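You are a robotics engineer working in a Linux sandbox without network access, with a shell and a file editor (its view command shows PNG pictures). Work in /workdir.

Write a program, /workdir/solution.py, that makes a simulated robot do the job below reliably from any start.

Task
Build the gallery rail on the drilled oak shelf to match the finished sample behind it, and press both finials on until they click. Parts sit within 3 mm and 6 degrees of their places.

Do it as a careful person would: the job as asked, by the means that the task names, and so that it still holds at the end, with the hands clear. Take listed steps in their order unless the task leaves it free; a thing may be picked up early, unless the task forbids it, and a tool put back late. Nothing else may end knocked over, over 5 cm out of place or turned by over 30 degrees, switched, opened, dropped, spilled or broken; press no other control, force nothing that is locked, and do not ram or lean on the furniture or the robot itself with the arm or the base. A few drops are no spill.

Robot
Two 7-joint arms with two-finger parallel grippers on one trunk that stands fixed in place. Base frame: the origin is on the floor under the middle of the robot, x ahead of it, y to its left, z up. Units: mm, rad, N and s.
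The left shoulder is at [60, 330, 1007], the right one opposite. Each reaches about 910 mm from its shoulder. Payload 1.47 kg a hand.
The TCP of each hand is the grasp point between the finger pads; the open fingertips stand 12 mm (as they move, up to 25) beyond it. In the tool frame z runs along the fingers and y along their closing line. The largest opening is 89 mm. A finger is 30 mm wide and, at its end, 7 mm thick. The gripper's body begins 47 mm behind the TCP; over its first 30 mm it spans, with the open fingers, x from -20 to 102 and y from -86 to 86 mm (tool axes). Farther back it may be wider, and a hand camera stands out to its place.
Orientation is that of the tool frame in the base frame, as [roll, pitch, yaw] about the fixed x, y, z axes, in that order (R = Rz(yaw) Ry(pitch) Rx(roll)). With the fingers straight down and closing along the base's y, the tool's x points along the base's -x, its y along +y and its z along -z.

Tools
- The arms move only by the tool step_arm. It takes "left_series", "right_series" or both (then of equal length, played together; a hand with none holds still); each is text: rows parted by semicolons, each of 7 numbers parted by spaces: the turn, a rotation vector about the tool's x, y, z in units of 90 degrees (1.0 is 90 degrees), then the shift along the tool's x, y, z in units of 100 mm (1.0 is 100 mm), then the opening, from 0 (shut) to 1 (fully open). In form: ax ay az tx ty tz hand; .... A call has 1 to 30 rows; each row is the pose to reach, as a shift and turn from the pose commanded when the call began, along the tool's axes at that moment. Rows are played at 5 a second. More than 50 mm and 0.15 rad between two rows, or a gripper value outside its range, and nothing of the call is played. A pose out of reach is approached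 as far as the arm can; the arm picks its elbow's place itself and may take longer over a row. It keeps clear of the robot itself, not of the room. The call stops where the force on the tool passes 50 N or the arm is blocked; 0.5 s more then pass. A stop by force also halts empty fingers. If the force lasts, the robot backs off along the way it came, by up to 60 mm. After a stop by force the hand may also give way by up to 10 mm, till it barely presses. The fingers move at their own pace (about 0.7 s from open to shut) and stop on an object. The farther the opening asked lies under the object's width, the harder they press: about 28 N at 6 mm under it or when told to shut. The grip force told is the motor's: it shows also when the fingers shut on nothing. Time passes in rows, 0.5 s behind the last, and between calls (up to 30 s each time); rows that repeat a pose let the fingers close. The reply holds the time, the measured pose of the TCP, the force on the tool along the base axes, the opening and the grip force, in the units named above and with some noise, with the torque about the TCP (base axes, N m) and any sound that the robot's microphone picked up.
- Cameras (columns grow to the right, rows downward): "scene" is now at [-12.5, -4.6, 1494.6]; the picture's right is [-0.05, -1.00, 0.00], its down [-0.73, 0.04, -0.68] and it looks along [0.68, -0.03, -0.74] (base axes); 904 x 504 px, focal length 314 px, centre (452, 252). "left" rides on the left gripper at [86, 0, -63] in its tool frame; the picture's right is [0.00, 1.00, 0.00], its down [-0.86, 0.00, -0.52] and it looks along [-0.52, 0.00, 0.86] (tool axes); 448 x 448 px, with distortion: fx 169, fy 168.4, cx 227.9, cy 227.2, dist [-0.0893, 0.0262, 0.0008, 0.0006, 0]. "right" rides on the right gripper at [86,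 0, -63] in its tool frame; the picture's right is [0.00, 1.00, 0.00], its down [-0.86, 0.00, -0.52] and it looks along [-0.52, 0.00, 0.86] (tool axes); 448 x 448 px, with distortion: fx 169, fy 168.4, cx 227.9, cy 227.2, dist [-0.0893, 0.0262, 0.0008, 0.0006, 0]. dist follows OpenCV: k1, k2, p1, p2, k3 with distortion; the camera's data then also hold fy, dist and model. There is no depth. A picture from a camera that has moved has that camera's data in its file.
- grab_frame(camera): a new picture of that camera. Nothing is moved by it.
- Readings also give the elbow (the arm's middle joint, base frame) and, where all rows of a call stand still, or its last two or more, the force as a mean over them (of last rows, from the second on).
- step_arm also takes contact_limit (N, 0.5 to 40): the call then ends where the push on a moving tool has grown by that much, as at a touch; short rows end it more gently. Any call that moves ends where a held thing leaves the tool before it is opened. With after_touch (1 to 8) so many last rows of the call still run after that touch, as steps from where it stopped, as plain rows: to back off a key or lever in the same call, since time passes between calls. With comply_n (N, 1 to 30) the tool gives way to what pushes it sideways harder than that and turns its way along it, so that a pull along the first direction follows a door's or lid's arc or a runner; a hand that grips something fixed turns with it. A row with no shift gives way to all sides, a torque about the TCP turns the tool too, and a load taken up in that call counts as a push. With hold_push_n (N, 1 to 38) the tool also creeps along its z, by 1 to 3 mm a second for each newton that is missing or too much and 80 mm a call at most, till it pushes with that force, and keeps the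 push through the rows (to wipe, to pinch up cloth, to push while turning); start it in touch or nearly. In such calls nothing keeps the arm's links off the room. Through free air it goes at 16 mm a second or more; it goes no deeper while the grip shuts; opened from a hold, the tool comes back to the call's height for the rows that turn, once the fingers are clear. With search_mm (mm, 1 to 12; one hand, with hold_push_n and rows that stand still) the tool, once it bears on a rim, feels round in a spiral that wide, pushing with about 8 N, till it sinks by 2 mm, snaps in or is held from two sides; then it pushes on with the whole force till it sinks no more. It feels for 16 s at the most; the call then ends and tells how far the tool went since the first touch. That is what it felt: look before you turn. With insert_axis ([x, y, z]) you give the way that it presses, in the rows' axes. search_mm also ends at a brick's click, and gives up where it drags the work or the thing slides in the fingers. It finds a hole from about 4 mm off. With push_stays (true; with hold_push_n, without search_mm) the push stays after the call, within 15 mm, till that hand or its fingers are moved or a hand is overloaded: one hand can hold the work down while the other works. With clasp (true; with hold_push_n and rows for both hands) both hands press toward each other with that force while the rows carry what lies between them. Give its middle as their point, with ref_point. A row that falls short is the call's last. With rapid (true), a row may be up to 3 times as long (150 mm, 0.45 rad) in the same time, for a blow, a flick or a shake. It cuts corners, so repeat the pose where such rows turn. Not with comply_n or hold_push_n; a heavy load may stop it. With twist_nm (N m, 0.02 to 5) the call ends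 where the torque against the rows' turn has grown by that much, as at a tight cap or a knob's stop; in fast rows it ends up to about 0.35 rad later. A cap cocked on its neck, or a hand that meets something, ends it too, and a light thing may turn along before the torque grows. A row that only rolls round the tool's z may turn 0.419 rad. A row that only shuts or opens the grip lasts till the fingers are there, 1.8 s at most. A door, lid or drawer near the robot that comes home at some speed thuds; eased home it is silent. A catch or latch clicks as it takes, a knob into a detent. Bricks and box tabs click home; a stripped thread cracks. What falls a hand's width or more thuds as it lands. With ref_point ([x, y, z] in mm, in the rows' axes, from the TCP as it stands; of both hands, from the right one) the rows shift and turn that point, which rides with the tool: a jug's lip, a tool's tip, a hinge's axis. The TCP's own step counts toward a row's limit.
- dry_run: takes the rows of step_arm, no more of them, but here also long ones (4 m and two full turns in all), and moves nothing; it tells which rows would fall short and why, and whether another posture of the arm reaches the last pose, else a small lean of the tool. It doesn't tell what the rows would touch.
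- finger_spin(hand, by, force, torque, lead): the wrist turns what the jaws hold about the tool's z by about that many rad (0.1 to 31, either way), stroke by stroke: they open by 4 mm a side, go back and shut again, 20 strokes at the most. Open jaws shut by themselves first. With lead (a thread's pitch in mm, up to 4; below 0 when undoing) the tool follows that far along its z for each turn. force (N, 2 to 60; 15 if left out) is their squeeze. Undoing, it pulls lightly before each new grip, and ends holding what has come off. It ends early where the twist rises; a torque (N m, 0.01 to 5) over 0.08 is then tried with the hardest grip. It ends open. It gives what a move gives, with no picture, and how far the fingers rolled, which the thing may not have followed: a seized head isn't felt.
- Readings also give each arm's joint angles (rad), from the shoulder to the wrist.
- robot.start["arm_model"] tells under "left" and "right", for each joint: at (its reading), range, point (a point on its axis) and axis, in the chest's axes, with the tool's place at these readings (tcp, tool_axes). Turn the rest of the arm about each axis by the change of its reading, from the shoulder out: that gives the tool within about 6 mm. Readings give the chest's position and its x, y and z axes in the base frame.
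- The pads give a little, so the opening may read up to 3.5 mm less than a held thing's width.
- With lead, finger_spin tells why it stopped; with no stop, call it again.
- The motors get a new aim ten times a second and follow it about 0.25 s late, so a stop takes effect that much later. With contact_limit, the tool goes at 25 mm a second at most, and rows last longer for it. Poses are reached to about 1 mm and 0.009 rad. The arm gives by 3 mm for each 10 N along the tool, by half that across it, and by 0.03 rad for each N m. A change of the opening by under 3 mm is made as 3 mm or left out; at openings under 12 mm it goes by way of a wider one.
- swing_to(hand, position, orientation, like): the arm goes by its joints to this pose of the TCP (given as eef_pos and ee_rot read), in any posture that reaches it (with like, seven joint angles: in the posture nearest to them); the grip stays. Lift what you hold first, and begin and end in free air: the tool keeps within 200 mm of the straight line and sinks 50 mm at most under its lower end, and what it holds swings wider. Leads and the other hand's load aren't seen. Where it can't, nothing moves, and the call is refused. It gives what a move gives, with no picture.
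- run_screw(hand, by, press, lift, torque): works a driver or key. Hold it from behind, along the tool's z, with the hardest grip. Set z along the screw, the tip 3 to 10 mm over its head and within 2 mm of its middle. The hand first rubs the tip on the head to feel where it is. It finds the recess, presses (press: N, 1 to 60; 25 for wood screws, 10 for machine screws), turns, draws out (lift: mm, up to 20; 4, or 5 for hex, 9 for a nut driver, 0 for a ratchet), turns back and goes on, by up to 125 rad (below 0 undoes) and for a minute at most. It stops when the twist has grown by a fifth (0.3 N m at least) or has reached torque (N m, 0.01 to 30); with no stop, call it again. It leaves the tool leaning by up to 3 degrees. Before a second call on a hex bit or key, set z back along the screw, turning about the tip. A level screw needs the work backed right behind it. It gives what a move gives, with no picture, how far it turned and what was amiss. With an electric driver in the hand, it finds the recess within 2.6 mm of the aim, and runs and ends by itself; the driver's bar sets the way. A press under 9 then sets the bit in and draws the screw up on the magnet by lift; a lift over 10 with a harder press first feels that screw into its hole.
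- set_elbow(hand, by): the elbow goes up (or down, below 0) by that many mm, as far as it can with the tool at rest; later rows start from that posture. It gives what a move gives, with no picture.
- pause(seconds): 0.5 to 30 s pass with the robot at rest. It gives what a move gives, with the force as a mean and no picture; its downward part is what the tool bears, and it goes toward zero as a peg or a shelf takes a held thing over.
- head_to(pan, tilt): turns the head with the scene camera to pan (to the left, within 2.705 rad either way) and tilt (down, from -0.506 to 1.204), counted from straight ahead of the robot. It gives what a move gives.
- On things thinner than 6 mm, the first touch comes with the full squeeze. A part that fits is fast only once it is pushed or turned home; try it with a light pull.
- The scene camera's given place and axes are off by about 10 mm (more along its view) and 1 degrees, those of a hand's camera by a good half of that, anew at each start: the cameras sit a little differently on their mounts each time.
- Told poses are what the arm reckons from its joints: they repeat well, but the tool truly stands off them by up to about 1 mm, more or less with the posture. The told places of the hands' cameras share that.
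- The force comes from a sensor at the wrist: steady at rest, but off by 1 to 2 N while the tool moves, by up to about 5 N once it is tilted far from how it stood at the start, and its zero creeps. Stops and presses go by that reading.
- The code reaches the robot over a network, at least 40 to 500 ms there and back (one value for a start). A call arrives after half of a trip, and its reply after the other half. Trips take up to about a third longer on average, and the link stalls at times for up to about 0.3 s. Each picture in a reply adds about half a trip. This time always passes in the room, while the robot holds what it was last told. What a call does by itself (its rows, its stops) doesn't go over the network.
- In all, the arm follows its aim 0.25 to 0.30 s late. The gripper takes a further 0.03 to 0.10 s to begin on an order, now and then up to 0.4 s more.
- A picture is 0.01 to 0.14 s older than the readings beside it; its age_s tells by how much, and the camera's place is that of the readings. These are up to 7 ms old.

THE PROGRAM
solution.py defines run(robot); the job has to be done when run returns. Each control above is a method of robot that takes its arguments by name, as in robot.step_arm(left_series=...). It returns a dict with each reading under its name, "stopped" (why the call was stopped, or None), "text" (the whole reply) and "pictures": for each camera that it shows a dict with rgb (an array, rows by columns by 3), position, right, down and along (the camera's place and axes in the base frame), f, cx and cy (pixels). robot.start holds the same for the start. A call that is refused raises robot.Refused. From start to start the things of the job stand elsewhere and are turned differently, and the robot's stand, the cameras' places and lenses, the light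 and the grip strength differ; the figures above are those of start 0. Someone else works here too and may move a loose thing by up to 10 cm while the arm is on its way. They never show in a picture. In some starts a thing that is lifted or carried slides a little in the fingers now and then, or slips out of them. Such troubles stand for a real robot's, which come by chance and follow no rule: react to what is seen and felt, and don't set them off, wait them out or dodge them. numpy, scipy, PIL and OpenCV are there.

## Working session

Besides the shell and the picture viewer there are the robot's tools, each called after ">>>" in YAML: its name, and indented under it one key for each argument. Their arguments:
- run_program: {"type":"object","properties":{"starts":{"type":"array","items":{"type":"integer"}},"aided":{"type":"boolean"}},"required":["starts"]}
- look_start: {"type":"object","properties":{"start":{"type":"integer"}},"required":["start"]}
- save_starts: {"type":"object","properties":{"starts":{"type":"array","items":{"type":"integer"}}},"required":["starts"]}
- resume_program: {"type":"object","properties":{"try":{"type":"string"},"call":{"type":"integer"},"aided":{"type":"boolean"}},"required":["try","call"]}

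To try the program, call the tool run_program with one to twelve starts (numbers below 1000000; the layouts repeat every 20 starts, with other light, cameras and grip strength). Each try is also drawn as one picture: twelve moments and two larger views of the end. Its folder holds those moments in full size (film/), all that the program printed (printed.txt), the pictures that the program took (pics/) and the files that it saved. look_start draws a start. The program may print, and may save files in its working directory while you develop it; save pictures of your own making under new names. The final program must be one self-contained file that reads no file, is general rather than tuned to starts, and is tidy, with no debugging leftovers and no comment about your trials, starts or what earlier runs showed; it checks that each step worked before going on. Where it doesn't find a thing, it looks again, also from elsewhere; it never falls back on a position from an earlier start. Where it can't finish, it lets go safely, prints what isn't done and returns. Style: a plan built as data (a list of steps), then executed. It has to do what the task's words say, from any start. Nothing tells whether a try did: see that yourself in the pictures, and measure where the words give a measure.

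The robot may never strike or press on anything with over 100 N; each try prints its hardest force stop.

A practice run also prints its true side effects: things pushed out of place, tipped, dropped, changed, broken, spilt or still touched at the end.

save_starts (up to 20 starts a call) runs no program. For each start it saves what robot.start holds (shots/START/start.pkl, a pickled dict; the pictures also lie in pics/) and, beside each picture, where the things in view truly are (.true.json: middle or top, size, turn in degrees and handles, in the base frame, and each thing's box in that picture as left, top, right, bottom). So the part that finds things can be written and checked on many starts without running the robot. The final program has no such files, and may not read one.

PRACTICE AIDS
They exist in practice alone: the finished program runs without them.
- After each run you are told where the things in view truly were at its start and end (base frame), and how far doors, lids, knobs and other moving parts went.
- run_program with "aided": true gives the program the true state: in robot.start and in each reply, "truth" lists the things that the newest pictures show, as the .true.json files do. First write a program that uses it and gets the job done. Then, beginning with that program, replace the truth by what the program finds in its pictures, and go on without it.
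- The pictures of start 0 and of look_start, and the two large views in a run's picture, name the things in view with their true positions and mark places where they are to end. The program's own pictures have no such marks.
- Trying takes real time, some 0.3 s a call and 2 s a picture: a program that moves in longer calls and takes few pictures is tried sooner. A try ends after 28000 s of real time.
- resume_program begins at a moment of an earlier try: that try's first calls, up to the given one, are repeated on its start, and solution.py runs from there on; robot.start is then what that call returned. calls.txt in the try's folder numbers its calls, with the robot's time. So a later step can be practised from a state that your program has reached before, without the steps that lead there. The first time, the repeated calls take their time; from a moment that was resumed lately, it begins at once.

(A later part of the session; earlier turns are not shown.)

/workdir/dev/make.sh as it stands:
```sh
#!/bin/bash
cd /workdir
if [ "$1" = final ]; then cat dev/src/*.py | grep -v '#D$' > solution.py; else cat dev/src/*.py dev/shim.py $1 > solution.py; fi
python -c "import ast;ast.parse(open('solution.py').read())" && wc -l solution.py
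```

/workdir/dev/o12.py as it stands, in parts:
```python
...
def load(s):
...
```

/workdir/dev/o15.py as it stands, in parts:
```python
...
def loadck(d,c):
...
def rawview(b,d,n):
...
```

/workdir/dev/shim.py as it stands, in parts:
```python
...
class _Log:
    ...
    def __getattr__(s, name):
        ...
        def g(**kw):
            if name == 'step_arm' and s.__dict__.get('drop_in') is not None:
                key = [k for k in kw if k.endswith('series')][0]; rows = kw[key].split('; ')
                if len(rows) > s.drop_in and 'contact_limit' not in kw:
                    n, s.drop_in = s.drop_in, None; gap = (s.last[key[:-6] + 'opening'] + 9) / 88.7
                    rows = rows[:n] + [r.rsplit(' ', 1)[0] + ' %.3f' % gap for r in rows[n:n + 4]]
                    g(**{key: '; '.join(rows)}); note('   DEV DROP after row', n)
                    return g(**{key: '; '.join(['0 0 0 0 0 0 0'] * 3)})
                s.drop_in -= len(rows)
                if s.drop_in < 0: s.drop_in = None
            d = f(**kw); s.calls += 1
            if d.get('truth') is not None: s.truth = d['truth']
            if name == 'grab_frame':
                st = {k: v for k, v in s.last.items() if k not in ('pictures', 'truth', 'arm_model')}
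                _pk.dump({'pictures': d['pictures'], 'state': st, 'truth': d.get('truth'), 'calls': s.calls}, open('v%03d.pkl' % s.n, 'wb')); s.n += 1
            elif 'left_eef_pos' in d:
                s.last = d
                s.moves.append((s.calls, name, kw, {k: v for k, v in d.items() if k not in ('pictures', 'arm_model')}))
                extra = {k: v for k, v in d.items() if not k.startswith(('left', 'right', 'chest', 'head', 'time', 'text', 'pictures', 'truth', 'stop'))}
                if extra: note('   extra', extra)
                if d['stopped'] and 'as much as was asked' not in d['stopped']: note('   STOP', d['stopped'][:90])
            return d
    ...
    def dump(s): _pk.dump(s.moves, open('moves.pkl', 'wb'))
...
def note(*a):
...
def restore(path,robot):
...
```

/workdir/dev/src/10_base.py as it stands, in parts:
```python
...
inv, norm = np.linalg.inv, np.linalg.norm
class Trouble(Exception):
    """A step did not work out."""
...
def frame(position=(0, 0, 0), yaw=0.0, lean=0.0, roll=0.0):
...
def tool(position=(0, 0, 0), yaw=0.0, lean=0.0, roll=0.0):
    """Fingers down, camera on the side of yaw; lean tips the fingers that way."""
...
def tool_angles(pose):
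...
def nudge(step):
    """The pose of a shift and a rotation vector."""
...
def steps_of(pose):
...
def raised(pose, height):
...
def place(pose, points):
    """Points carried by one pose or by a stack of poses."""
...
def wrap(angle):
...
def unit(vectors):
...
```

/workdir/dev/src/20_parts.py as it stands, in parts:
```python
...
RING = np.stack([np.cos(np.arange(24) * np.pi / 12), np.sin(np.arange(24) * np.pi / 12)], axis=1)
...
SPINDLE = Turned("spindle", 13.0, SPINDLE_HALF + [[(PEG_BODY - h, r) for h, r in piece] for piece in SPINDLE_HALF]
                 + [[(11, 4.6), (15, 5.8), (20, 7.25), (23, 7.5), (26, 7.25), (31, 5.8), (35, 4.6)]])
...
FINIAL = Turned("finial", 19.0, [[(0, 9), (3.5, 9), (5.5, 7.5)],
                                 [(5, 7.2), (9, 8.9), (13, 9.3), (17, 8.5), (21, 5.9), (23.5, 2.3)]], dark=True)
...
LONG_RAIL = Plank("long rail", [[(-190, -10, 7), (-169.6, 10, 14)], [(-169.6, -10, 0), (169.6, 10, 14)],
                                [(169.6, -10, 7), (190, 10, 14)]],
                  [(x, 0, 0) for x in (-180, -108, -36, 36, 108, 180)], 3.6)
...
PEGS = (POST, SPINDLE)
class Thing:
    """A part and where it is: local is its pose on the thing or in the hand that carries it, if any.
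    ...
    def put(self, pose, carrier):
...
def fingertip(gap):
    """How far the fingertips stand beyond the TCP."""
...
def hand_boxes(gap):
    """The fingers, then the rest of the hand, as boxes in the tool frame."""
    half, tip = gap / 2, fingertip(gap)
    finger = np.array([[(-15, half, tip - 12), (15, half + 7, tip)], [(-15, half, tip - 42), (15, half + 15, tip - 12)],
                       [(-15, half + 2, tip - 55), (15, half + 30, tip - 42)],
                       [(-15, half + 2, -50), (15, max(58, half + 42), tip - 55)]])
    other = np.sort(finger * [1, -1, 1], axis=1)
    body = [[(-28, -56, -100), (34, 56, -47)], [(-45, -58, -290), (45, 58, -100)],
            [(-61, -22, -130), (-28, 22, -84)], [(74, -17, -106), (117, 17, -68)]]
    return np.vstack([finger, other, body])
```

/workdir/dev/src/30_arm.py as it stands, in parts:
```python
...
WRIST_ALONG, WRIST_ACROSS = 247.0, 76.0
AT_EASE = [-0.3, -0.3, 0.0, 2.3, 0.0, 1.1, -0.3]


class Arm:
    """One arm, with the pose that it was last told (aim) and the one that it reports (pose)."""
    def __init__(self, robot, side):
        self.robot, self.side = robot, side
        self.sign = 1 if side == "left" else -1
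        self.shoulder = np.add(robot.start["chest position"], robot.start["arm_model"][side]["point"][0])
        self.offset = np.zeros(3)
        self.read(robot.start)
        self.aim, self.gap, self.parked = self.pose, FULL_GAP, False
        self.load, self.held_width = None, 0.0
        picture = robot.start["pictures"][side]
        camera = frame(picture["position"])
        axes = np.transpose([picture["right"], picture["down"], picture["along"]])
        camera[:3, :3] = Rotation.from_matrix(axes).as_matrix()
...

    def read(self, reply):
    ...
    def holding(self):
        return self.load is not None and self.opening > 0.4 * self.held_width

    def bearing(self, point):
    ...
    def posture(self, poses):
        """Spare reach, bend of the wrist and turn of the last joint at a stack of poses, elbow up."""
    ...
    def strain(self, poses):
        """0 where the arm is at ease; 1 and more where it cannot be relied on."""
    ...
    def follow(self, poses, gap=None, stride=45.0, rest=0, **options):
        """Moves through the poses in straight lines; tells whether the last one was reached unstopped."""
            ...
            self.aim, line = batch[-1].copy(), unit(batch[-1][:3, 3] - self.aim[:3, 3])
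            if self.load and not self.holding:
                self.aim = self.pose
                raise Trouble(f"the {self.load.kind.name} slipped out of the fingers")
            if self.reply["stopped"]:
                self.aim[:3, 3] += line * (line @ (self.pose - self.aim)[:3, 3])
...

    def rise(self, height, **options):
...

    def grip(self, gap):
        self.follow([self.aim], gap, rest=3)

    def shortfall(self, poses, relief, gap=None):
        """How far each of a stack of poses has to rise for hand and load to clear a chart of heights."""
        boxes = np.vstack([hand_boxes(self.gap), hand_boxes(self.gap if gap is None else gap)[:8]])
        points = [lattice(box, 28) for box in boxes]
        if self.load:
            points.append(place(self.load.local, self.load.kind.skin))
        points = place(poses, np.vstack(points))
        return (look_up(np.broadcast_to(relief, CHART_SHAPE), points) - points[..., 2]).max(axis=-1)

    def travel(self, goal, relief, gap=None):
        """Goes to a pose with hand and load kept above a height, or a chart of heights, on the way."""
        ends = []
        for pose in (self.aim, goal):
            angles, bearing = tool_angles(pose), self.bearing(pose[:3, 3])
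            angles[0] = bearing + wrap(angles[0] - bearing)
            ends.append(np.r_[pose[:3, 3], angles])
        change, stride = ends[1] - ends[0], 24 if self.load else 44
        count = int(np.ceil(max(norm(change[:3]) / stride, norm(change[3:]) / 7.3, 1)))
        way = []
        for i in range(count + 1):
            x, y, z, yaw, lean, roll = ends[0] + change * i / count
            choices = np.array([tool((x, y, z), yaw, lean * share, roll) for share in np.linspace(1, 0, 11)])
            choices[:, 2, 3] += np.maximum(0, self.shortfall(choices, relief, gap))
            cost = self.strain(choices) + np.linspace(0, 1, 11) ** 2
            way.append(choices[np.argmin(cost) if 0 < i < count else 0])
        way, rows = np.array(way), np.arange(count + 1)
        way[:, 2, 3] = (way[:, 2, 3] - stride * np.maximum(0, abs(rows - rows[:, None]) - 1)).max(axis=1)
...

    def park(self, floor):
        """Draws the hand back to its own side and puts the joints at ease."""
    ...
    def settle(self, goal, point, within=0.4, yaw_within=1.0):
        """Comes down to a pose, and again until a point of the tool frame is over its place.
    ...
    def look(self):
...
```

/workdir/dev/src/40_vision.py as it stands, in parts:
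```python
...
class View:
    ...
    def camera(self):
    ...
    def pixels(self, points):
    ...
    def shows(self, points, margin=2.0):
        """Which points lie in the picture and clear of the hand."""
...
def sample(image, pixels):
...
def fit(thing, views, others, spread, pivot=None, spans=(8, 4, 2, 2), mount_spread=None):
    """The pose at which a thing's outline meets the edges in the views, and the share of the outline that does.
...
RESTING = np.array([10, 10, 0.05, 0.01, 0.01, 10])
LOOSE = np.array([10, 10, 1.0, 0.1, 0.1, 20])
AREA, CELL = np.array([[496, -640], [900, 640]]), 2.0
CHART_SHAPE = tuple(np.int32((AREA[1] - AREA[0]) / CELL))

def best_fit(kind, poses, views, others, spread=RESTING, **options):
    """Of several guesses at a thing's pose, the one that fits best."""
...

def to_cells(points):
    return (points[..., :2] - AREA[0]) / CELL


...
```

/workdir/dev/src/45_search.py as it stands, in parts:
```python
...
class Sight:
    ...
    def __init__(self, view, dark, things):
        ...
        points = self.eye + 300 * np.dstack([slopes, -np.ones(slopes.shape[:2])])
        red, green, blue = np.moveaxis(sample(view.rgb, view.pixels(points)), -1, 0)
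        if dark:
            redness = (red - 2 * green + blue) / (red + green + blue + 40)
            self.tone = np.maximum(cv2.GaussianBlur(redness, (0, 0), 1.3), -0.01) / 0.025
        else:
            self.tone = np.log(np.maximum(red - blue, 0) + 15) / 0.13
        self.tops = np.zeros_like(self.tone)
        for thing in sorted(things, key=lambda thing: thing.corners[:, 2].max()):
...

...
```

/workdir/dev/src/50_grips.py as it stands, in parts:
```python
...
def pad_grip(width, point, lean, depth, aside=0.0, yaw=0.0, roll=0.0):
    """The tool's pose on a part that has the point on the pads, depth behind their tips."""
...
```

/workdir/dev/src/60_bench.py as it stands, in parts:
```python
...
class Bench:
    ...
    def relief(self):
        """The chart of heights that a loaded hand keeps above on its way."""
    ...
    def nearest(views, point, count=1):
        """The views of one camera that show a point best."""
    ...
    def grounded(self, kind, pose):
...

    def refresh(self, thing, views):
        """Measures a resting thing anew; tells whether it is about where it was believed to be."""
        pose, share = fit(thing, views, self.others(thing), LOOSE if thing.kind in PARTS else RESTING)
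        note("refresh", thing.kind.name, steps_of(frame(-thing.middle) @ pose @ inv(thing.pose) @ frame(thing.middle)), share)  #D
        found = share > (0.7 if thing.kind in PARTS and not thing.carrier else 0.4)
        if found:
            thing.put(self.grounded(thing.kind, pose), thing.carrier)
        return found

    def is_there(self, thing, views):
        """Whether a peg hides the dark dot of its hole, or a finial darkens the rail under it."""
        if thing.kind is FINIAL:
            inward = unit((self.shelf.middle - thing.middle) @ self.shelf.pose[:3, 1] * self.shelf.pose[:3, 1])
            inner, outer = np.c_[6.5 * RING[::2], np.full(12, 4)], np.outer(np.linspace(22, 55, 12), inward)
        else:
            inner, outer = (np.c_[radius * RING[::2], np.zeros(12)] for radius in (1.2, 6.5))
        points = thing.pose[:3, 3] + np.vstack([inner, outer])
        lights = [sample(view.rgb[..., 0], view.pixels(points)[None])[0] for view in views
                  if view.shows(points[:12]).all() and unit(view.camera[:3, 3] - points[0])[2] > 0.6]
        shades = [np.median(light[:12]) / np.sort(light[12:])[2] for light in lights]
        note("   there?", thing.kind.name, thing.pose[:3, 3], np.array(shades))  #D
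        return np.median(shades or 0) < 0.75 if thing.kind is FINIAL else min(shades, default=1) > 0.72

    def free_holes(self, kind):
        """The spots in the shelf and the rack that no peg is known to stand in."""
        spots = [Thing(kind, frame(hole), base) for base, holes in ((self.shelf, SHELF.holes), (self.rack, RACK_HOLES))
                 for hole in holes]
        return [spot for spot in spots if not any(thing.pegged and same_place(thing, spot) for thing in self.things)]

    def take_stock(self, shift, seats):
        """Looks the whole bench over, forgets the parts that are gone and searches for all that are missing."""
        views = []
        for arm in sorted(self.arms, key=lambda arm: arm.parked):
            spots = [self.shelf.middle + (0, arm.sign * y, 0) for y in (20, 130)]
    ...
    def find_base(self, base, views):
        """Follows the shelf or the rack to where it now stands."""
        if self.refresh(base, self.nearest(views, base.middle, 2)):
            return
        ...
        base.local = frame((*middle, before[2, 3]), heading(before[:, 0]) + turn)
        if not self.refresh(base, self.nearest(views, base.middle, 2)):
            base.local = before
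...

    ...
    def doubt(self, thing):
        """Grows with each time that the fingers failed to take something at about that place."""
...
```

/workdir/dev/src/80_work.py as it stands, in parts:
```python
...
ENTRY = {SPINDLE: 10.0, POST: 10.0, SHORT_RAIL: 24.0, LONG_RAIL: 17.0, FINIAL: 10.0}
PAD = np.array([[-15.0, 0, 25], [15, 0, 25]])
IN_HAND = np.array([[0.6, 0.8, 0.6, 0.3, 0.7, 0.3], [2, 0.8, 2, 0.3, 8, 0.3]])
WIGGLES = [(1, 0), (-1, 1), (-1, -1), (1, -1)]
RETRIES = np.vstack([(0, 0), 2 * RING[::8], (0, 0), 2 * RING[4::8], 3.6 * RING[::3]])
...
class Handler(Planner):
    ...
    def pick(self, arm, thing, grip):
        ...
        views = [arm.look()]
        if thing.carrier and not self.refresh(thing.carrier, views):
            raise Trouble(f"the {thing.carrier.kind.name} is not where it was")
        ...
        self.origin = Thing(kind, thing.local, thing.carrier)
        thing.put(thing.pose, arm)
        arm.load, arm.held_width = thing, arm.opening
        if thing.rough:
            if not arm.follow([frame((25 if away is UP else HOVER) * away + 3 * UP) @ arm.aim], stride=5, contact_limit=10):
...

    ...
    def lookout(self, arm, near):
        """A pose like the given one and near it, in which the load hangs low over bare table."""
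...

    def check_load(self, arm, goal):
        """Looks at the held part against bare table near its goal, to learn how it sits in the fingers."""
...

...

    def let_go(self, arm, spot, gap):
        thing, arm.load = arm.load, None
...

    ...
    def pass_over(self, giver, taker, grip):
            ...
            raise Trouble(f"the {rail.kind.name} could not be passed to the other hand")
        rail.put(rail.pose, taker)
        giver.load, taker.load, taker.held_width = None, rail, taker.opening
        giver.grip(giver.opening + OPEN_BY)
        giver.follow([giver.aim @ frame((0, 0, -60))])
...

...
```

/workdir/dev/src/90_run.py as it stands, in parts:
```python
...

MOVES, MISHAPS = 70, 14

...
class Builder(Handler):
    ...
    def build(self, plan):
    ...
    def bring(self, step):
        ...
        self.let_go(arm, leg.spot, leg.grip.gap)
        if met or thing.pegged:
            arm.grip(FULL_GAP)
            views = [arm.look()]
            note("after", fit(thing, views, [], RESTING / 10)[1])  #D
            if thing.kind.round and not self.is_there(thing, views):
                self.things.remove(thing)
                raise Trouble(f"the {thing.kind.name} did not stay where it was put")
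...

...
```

```bash
cd /workdir; python - <<'EOF'
import re
def sub(f,a,b,n=1):
    s=open('dev/src/'+f).read(); assert s.count(a)>=1,(f,a); open('dev/src/'+f,'w').write(s.replace(a,b) if n==0 else s.replace(a,b,n))
sub('20_parts.py',"[(-15, half + 2, -50), (15, max(58, half + 42), tip - 55)]","[(-15, half + 2, -50), (15, np.clip(half + 47, 60, 87), tip - 55)]")
# arm
sub('30_arm.py',"AT_EASE = [-0.3, -0.3, 0.0, 2.3, 0.0, 1.1, -0.3]\n","AT_EASE = [-0.3, -0.3, 0.0, 2.3, 0.0, 1.1, -0.3]\nTILTS = np.arange(-40, 41, 5)\nSLIDE = 18.0\n")
sub('30_arm.py',"        self.load, self.held_width = None, 0.0\n","        self.load, self.held_width, self.slid, self.zero = None, 0.0, False, self.force\n")
sub('30_arm.py',"""        return self.load is not None and self.opening > 0.4 * self.held_width
""","""        return self.load is not None and self.opening > 4

    def take(self, thing):
        thing.put(thing.pose, self)
        self.load, self.held_width, self.slid = thing, self.opening, False

    def mind_load(self):
        \"\"\"Fingers that have shut further have lost their load, or caught it by a thinner end.\"\"\"
        if not self.holding:
            self.aim = self.pose
            raise Trouble(f"the {self.load.kind.name} slipped out of the fingers")
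        if self.opening < self.held_width - 2.5:
            note("SLID", self.held_width, self.opening, self.force)  #D
            self.held_width, self.slid = self.opening, True
            self.load.put(raised(self.load.pose, -SLIDE), self)
""")
sub('30_arm.py',"""            if self.load and not self.holding:
                self.aim = self.pose
                raise Trouble(f"the {self.load.kind.name} slipped out of the fingers")
""","""            if self.load:
                self.mind_load()
""")
sub('30_arm.py',"""    def grip(self, gap):
        self.follow([self.aim], gap, rest=3)
""","""    def grip(self, gap):
        self.follow([self.aim], gap, rest=3)

    def tare(self):
        self.follow([self.aim], rest=2)
        self.zero = self.force

    def touch(self, depth):
        \"\"\"Goes down gently by up to depth; tells whether it came to bear on something.\"\"\"
        bottom = self.pose[2, 3] - depth
        for _ in range(5):
            if (self.force - self.zero)[2] < 1.5:
                if self.rise(bottom - self.aim[2, 3], stride=1, contact_limit=2):
                    return False
                self.rise(-2, rest=2)
            push = self.force - self.zero
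            note("   touch", self.pose[2, 3] - bottom - depth, push, self.reply[self.side + "_wrist_torque"])  #D
            if push[2] > 6:
                self.rise(push[2] / 2, rest=2)
            elif push[2] > 1.5:
                return True
        return False
""")
s=open('dev/src/30_arm.py').read()
a=s.index("        ends = []\n"); b=s.index("        way, rows = np.array(way)")
s=s[:a]+"""        ends = []
        for pose in (self.aim, goal):
            angles, unwound = tool_angles(pose), self.bearing(pose[:3, 3]) + self.posture(pose)[2]
            ends.append(np.r_[pose[:3, 3], unwound + wrap(angles[0] - unwound), angles[1:]])
        change, stride = ends[1] - ends[0], 24 if self.load else 44
        count = int(np.ceil(max(norm(change[:3]) / stride, norm(change[3:]) / 7.3, 1)))
        way = []
        for i in range(count + 1):
            position, (yaw, lean, roll) = np.split(ends[0] + change * i / count, 2)
            bearing, tilts = self.bearing(position), TILTS * (0 < i < count)
            choices = np.array([frame(position, bearing, tilt) for tilt in tilts]) @ tool(0, yaw - bearing, lean, roll)
            lift = np.maximum(0, self.shortfall(choices, relief, gap))
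            choices[:, 2, 3] += lift
            way.append(choices[np.argmin(self.strain(choices) + (tilts / 35) ** 2 + lift / 300)])
"""+s[b:]
open('dev/src/30_arm.py','w').write(s)
# vision
sub('40_vision.py',"LOOSE = np.array([10, 10, 1.0, 0.1, 0.1, 20])\n","LOOSE = np.array([10, 10, 1.0, 0.1, 0.1, 20])\nASLANT = np.array([10, 10, 1.0, 0.3, 0.3, 10])\n")
sub('40_vision.py',"def to_cells(points):","def redness(rgb):\n    \"\"\"About 0 for oak and for grey, 0.03 and more for the dark wood.\"\"\"\n    return rgb @ np.float32([1, -2, 1]) / (rgb.sum(axis=-1) + 40)\n\n\ndef to_cells(points):")
sub('45_search.py',"""        red, green, blue = np.moveaxis(sample(view.rgb, view.pixels(points)), -1, 0)
        if dark:
            redness = (red - 2 * green + blue) / (red + green + blue + 40)
            self.tone = np.maximum(cv2.GaussianBlur(redness, (0, 0), 1.3), -0.01) / 0.025
        else:
            self.tone = np.log(np.maximum(red - blue, 0) + 15) / 0.13
""","""        rgb = sample(view.rgb, view.pixels(points))
        if dark:
            self.tone = np.maximum(cv2.GaussianBlur(redness(rgb), (0, 0), 1.3), -0.01) / 0.025
        else:
            self.tone = np.log(np.maximum(rgb[..., 0] - rgb[..., 2], 0) + 15) / 0.13
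""")
# bench
s=open('dev/src/60_bench.py').read()
a=s.index("    def refresh(self"); b=s.index("    def free_holes")
s=s[:a]+'''    def refresh(self, thing, views):
        """Measures a loose part anew; tells whether it is about where it was believed to be."""
        pose, share = fit(thing, views, self.others(thing), LOOSE)
        note("refresh", thing.kind.name, steps_of(frame(-thing.middle) @ pose @ inv(thing.pose) @ frame(thing.middle)), share)  #D
        found = share > (0.4 if thing.carrier else 0.7)
        if found:
            thing.put(self.grounded(thing.kind, pose), thing.carrier)
        return found

    def refresh_base(self, base, views, point):
        """The same for shelf or rack, exact at one point: the camera may be a little off in height and tilt."""
        pivot = frame(point)
        pose, share = fit(base, views, self.others(base), ASLANT, pivot)
        step = steps_of(inv(pivot) @ pose @ inv(base.pose) @ pivot)
        note("refresh", base.kind.name, step, share)  #D
        if share > 0.4:
            base.local = pivot @ nudge(step * [1, 1, 0, 0, 0, 1]) @ inv(pivot) @ base.pose
        return share > 0.4

    @staticmethod
    def is_there(thing, views):
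        """Whether a peg hides the dark dot of its hole, or a finial the pale rail round its pin."""
        rings = [thing.pose[:3, 3] + np.c_[radius * RING[::2], np.zeros(12)] for radius in (1.2, 6.8)]
        colours = [sample(view.rgb, view.pixels(np.array(rings))) for view in views
                   if view.shows(rings[0]).all() and unit(view.camera[:3, 3] - rings[0][0])[2] > 0.6]
        if thing.kind is FINIAL:
            signs = [np.median(redness(outer)) / 0.016 for _, outer in colours]
        else:
            signs = [np.median(inner[:, 0]) / np.sort(outer[:, 0])[2] / 0.62 for inner, outer in colours]
        note("   there?", thing.kind.name, thing.pose[:3, 3], np.array(signs))  #D
        return not signs or np.median(signs) > 1

'''+s[b:]
s=s.replace("if self.refresh(base, self.nearest(views, base.middle, 2)):","if self.refresh_base(base, self.nearest(views, base.middle, 2), base.middle):")
s=s.replace("if not self.refresh(base, self.nearest(views, base.middle, 2)):","if not self.refresh_base(base, self.nearest(views, base.middle, 2), base.middle):")
open('dev/src/60_bench.py','w').write(s)
# work
sub('80_work.py',"if thing.carrier and not self.refresh(thing.carrier, views):","if thing.carrier and not self.refresh_base(thing.carrier, views, thing.middle):")
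sub('80_work.py',"""        thing.put(thing.pose, arm)
        arm.load, arm.held_width = thing, arm.opening
""","""        arm.take(thing)
""")
sub('80_work.py',"""        rail.put(rail.pose, taker)
        giver.load, taker.load, taker.held_width = None, rail, taker.opening
""","""        taker.take(rail)
        giver.load = None
""")
sub('80_work.py',"IN_HAND = np.array([[0.6, 0.8, 0.6, 0.3, 0.7, 0.3], [2, 0.8, 2, 0.3, 8, 0.3]])\n","FIRM = np.array([0.6, 0.8, 0.6, 0.3, 0.7, 0.3])\nSLACK = np.array([3.0, 0.8, 3.0, 0.3, 8.0, 0.3])\n")
s=open('dev/src/80_work.py').read()
a=s.index("    def check_load("); b=s.index("    def let_go")
s=s[:a]+'''    def check_load(self, arm, goal, doubtful):
        """Looks at the held part against bare table near its goal, to learn how it sits in the fingers.

        Seen from its end, a round part shows little of its tilt, so there a poor fit is no ground for doubt.
        """
        thing, kind = arm.load, arm.load.kind
        arm.travel(self.lookout(arm, goal.pose @ inv(thing.local)), self.relief())
        if arm.slid:
            arm.rise(SLIDE)
        view, others = arm.look(), self.others(thing)
        pads = view.tool @ frame((0, 0, fingertip(kind.width) - 9))
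        pose, share = fit(thing, [view], others, FIRM, pads)
        note("in hand", steps_of(inv(pads) @ pose @ inv(thing.pose) @ pads), share, "at", thing.middle)  #D
        end_on = kind.round and unit(view.camera[:3, 3] - thing.middle) @ thing.pose[:3, 2] > 0.93
        if doubtful or arm.slid or share < 0.7 and not end_on:
            swivels = np.arange(-2, 3) * 600 / np.ptp(kind.corners, axis=0).max()
            guesses = [pads @ frame(lean=swivel) @ inv(pads) @ raised(thing.pose, -slide)
                       for slide in (-5, 0, 6, 12, 18) for swivel in swivels]
            other, better = best_fit(kind, guesses, [view], others, SLACK, pivot=pads)
            note("in hand, slack", steps_of(inv(pads) @ other @ inv(thing.pose) @ pads), better)  #D
            if better > max(share + 0.15, 0.65):
                pose, share = other, better
        if share > 0.4:
            thing.put(pose, arm)
        arm.slid = False
        return view

    # ------------------------------------------------------------ putting

    def aim_at(self, arm, goal, entry, doubtful):
        """Measures load and goal anew, and leaves the load hanging over the goal."""
        thing = arm.load
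        view = self.check_load(arm, goal, doubtful)
        arm.travel(raised(goal.pose @ inv(thing.local), entry + 30), self.relief())
        if goal.carrier and not self.refresh_base(goal.carrier, [arm.look()], goal.middle):
            raise Trouble(f"the {goal.carrier.kind.name} is not where it was")
        arm.tare()
        if thing.kind in PEGS:
            self.gauge_peg(arm, goal, view)

    def gauge_peg(self, arm, goal, view):
        """Touches the top beside the hole, which tells how far the peg's foot hangs down."""
        peg, entry = arm.load, ENTRY[arm.load.kind]
        aside = 8 * unit((goal.carrier.middle - goal.middle) * [1, 1, 0])
        arm.follow([frame(aside + (0, 0, entry + 10)) @ goal.pose @ inv(peg.local)], rest=2)
        if arm.touch(24) and not arm.slid:
            error = peg.pose[2, 3] - goal.pose[2, 3] - entry
            note("flat off by", error)  #D
            peg.put(raised(peg.pose, -error), arm)
            if abs(error) > 2:
                seen = Thing(peg.kind, view.tool @ peg.local)
                foot = frame(seen.pose[:3, 3] - entry * seen.pose[:3, 2], tool_angles(view.tool)[0])
                pose, share = fit(seen, [view], self.others(peg), SLACK * [1, 1, 0.03, 1, 1, 1], foot)
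                note("in hand, pinned", steps_of(inv(foot) @ pose @ inv(seen.pose) @ foot), share)  #D
                peg.local = inv(view.tool) @ pose if share > 0.65 else peg.local
        arm.rise(goal.pose[2, 3] + entry + 6 - peg.pose[2, 3])

    @staticmethod
    def seat(arm, goal, entry):
        """Lowers the load, going where a chamfer pushes it; tells whether it went all the way down."""
        height = entry + 4
        for count, wiggle in enumerate(2 * WIGGLES):
            if not arm.touch(height + 7) or arm.slid:
                break
            height, push = arm.load.pose[2, 3] - goal.pose[2, 3], arm.force - arm.zero
            note("put at", steps_of(inv(goal.pose) @ arm.load.pose), arm.opening)  #D
            if height < 4:
                return height > -4
            entered = height < entry - 1.2
            drag = -0.27 * push[2] * unit((arm.pose[:3, 3] - arm.shoulder)[:2])
            deflected = norm(push[:2] - drag) > 0.2 * push[2] + 0.2 and norm(push[:2]) > 0.25 * push[2]
            if not (entered or deflected and count < 2):
                break
            arm.follow([frame((*(unit(push[:2]) if deflected else wiggle), 3)) @ arm.aim], rest=1)
        return False

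    def put_down(self, arm, goal, entry):
        """Brings the load onto its place; entry is the height above it at which pins and holes first meet."""
        thing = arm.load
        for attempt, shift in enumerate(RETRIES):
            if attempt % 4 == 0 or arm.slid:
                self.aim_at(arm, goal, entry, attempt > 0)
            if arm.slid:
                continue
            key = place(thing.local, np.array([[0, 0, thing.kind.foot]]))[0]
            pose = frame((*shift, entry + 4)) @ goal.pose @ inv(thing.local)
            arm.settle(pose, key, 0.4 if entry else 2, 0.15 if thing.kind is LONG_RAIL else 0.4)
            note("put", np.array(shift), "from", steps_of(inv(goal.pose) @ thing.pose))  #D
            if self.seat(arm, goal, entry):
                return
            height = thing.pose[2, 3] - goal.pose[2, 3]
            arm.slid |= not -4 < height < entry + 3
            arm.rise(max(entry + 6 - height, 6))
        raise Trouble(f"the {thing.kind.name} would not go onto its place")

'''+s[b:]
open('dev/src/80_work.py','w').write(s)
sub('90_run.py',"""            views = [arm.look()]
            note("after", fit(thing, views, [], RESTING / 10)[1])  #D
            if thing.kind.round and not self.is_there(thing, views):
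""","""            if not self.is_there(thing, [arm.look()]):
""")
sub('90_run.py',"        if met or thing.pegged:\n","        if thing.kind.round and thing.carrier:\n")
EOF
dev/make.sh; cat > dev/o20.py <<'EOF'
exec(open('/workdir/dev/o15.py').read().split("if __name__")[0])
d='runs/022_start7'
for n in (48,50,62):
    r=pickle.load(open(d+'/v%03d.pkl'%n,'rb')); b=loadck(d,r['calls']); V=rawview(b,d,n); arm=V.arm
    th=min([t for t in b.things if t.kind is SPINDLE and t.carrier is b.rack],key=lambda t:norm(t.middle-((676,371,781) if n<60 else (724,371,781))))
    th.carrier=arm; th.local=inv(pad_grip(13,(0,0,33),12,0)); arm.load=th; arm.held_width=13; arm.mind_load()
    arm.travel=lambda *a:None; arm.rise=lambda *a:None; arm.look=lambda:V
    t0=time.time(); b.check_load(arm,Thing(SPINDLE,th.pose),False)
    print(n,th.middle,np.degrees(np.arccos(th.pose[2,2])),time.time()-t0)
EOF
python dev/o20.py;  python dev/held.py runs/022_start7 48 50 62
```

```text
1773 solution.py
SLID 13 6.80 [0.2 0.2 5.5]
in hand [-0.05 -3.25 -0.05  0.59 -0.36  0.12] 0.72 at [625.9   28.85 772.26]
in hand, slack [ 2.1  -3.12 -4.94  0.62  0.74  0.12] 0.74
48 [627.21  32.26 772.28] 0.5700546246337614 1.4262909889221191
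SLID 13 6.80 [ 0.1  0.1 -1.1]
in hand [ 0.39  0.26  0.3  -0.05  1.21 -0.  ] 0.84 at [624.86  26.55 776.6 ]
in hand, slack [-3.73  0.17 -3.69 -0.09  7.12 -0.01] 0.96
50 [625.83  25.76 776.4 ] 1.5257968079324982 1.3424911499023438
48 left [620.9, 31.3, 824.7] 6.8 turned spindle [626.0, 32.0, 773.0] {'yaw': -129.0, 'tilt': 5} [  5.1   0.7 -51.7]
50 left [621.7, 28.2, 829.3] 6.8 turned spindle [626.0, 26.0, 780.0] {'yaw': -131.0, 'tilt': 5} [  4.3  -2.2 -49.3]
62 left [723.9, 180.2, 819.6] 13.0 turned spindle [729.0, 179.0, 785.0] {'yaw': -165.0, 'tilt': 1} [  5.1  -1.2 -34.6]Traceback (most recent call last):
  File "/workdir/dev/o20.py", line 8, in <module>
    t0=time.time(); b.check_load(arm,Thing(SPINDLE,th.pose),False)
                    ~~~~~~~~~~~~^^^^^^^^^^^^^^^^^^^^^^^^^^^^^^^^^^
  File "core", line 1362, in check_load
AttributeError: 'Arm' object has no attribute 'slid'
```

```bash
cd /workdir; python - <<'EOF'
def sub(f,a,b,n=1):
    s=open('dev/'+f).read(); assert s.count(a)>=1,(f,a); open('dev/'+f,'w').write(s.replace(a,b,n))
sub('src/80_work.py',"SLACK = np.array([3.0, 0.8, 3.0, 0.3, 8.0, 0.3])","SLACK = np.array([3.0, 0.8, 3.0, 1.0, 8.0, 0.3])")
sub('src/80_work.py',"if better > max(share + 0.15, 0.65):","if better > max(share + 0.15 * (not arm.slid), 0.65):")
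s=open('dev/shim.py').read()
a=s.index("            if name == 'step_arm' and s.__dict__.get('drop_in')"); b=s.index("            d = f(**kw); s.calls += 1")
s=s[:a]+'''            if name == 'step_arm' and s.__dict__.get('drop_in') is not None and 'contact_limit' not in kw:
                key = [k for k in kw if k.endswith('series')][0]; rows = kw[key].split('; ')
                if float(rows[-1].split()[-1]) > 0.01: s.drop_in = None
                elif len(rows) > s.drop_in:
                    n, s.drop_in = s.drop_in, None; gap = (s.last[key[:-6] + 'opening'] + 5) / 88.7
                    rows = rows[:n] + [rows[n].rsplit(' ', 1)[0] + ' %.3f' % gap] * 2 + rows[n:n + 3]
                    rows += [rows[-1]] * 2
                    kw = {key: '; '.join(rows[:30])}; note('   DEV DROP after row', n)
                else: s.drop_in -= len(rows)
'''+s[b:]
open('dev/shim.py','w').write(s)
EOF
cat > dev/t_fault.py <<'EOF'

# dev: lets go of some parts on purpose, to practise the recovery
_take=Arm.take; _COUNT={}; _PLAN={}
def _t(s,thing):
    _take(s,thing)
    n=_COUNT[thing.kind.name]=_COUNT.get(thing.kind.name,0)+1
    if (thing.kind.name,n) in _PLAN: s.robot.drop_in=_PLAN[thing.kind.name,n]
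Arm.take=_t
_run=run
def run(robot):
    rng=np.random.default_rng(int(abs(robot.start['left_eef_pos'][0]*10+robot.start['pictures']['left']['f']*1000)))
    pool=[('spindle',int(rng.integers(1,9))),('post',int(rng.integers(1,3))),('short rail',int(rng.integers(1,3))),('long rail',1),('finial',int(rng.integers(1,3)))]
    for i in rng.permutation(5)[:NDROP]: _PLAN[pool[i]]=int(rng.integers(1,28 if i<2 else 20))
    print(_PLAN); _run(robot)
NDROP=2
EOF
cat > dev/t_res.py <<'EOF'

def run(robot):
    robot = _Log(robot)
    builder = restore(CK, robot)
    try:
        builder.build(builder.plan)
        for arm in builder.arms:
            arm.park(builder.floor)
    except Trouble as trouble:
        print(f"Gave up: {trouble}.")
    finally:
        robot.dump()
    for step in builder.todo:
        print(f"Not done: {step.text}.")
EOF
sed -i 's/MOVES, MISHAPS = 70, 14/MOVES, MISHAPS = 70, 14/' dev/src/90_run.py; echo "MISHAPS=5" >> dev/t_fault.py; dev/make.sh dev/t_fault.py; cd dev; timeout 500 python o14.py 0 14 3 10 2>&1 | cut -c1-220
```

```text
1789 solution.py
LAYOUT 0
===== lay a short rail 2.25 right [ 716. -395.  747.] [-18.  15.   0.] grip [-16.49   0.    30.12] 36.0 -> [763. -10. 768.] [-0. 15.  0.]
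21s
LAYOUT 14
===== stand a post 2.48 left [676. 407. 788.] [60.  5.  0.] grip [-1.09 -1.89 49.  ] 36.0 -> [676.65 169.85 791.  ] [-10.   5.   0.]
===== stand a spindle 2.50 right [676. 299. 781.] [50. 41.  0.] grip [-10.56 -12.59  51.9 ] 29.0 -> [846.81 -92.59 784.  ] [-10.  41.   0.]
===== lay a short rail 4.52 right [ 749. -309.  747.] [-2. 15.  0.] grip [-36.49   0.    30.12] 36.0 -> [736.77  70.78 768.  ] [10. 15.  0.]
===== lay a short rail 2.42 left [736.77  70.78 768.  ] [-170.   -0.    0.] grip [-10.    -0.    27.09] 36.0 -> [735.74 180.27 814.  ] [10. -0.  0.]
===== lay a short rail 5.06 right [ 725. -376.  747.] [ -1. -15.   0.] grip [-23.51   0.    30.12] 36.0 -> [761.78 -71.03 768.  ] [-170.  -15.    0.]
===== lay the long rail 3.36 left [564.  -8. 747.] [-98.  45.   0.] grip [-115.14    0.     30.35] 36.0 -> [828.06  13.77 814.  ] [-80.  45.   0.]
45s
LAYOUT 3
===== stand a post 2.27 left [676. 457. 788.] [60.  5.  0.] grip [-1.09 -1.89 49.  ] 36.0 -> [641.58 165.4  791.  ] [-11.   5.   0.]
===== lay a short rail 2.69 right [ 763. -344.  747.] [30. 15.  0.] grip [-36.49   0.    30.12] 36.0 -> [713.29  67.41 768.  ] [69. 15.  0.]
===== lay a short rail 2.88 right [ 739. -263.  747.] [179.  -0.   0.] grip [10.    0.   27.09] 36.0 -> [ 757.16 -180.78  814.  ] [ 9. -0.  0.]
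29s
LAYOUT 10
===== stand a post 2.08 left [676. 457. 788.] [-50.  41.   0.] grip [-10.58  12.61  42.94] 36.0 -> [ 801.6  -127.21  791.  ] [-27.  41.  -0.]
===== lay a short rail 3.19 right [ 704. -343.  747.] [ -5. -15.   0.] grip [-3.51 -0.   30.12] 36.0 -> [735.36 -10.27 768.  ] [173. -15.   0.]
===== lay the long rail 4.83 left [570. 107. 747.] [-93.  15.   0.] grip [-6.49 -0.   30.12] 36.0 -> [706.82  60.87 824.5 ] [-97.   16.1   0. ]
===== lay the long rail 2.41 left [706.82  60.87 824.5 ] [-96.23 -13.66  34.99] grip [ 3.91 -8.36 18.94] 36.0 -> [823.54  51.44 814.  ] [-97. -15.  35.]
28s
```

```bash
cd /workdir; ls; wc -l dev/src/* ; cat dev/make.sh; cat dev/t_fault.py
```

```text
dev
pics
runs
shots
solution.py
start0
   76 dev/src/10_base.py
  202 dev/src/20_parts.py
  213 dev/src/30_arm.py
  180 dev/src/40_vision.py
  136 dev/src/45_search.py
   87 dev/src/50_grips.py
  259 dev/src/60_bench.py
  129 dev/src/70_plan.py
  237 dev/src/80_work.py
  168 dev/src/90_run.py
 1687 total
#!/bin/bash
cd /workdir
if [ "$1" = final ]; then cat dev/src/*.py | grep -v '#D$' > solution.py; else cat dev/src/*.py dev/shim.py $1 > solution.py; fi
python -c "import ast;ast.parse(open('solution.py').read())" && wc -l solution.py

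# dev: lets go of some parts on purpose, to practise the recovery
_take=Arm.take; _COUNT={}; _PLAN={}
def _t(s,thing):
    _take(s,thing)
    n=_COUNT[thing.kind.name]=_COUNT.get(thing.kind.name,0)+1
    if (thing.kind.name,n) in _PLAN: s.robot.drop_in=_PLAN[thing.kind.name,n]
Arm.take=_t
_run=run
def run(robot):
    rng=np.random.default_rng(int(abs(robot.start['left_eef_pos'][0]*10+robot.start['pictures']['left']['f']*1000)))
    pool=[('spindle',int(rng.integers(1,9))),('post',int(rng.integers(1,3))),('short rail',int(rng.integers(1,3))),('long rail',1),('finial',int(rng.integers(1,3)))]
    for i in rng.permutation(5)[:NDROP]: _PLAN[pool[i]]=int(rng.integers(1,28 if i<2 else 20))
    print(_PLAN); _run(robot)
NDROP=2
MISHAPS=5
```

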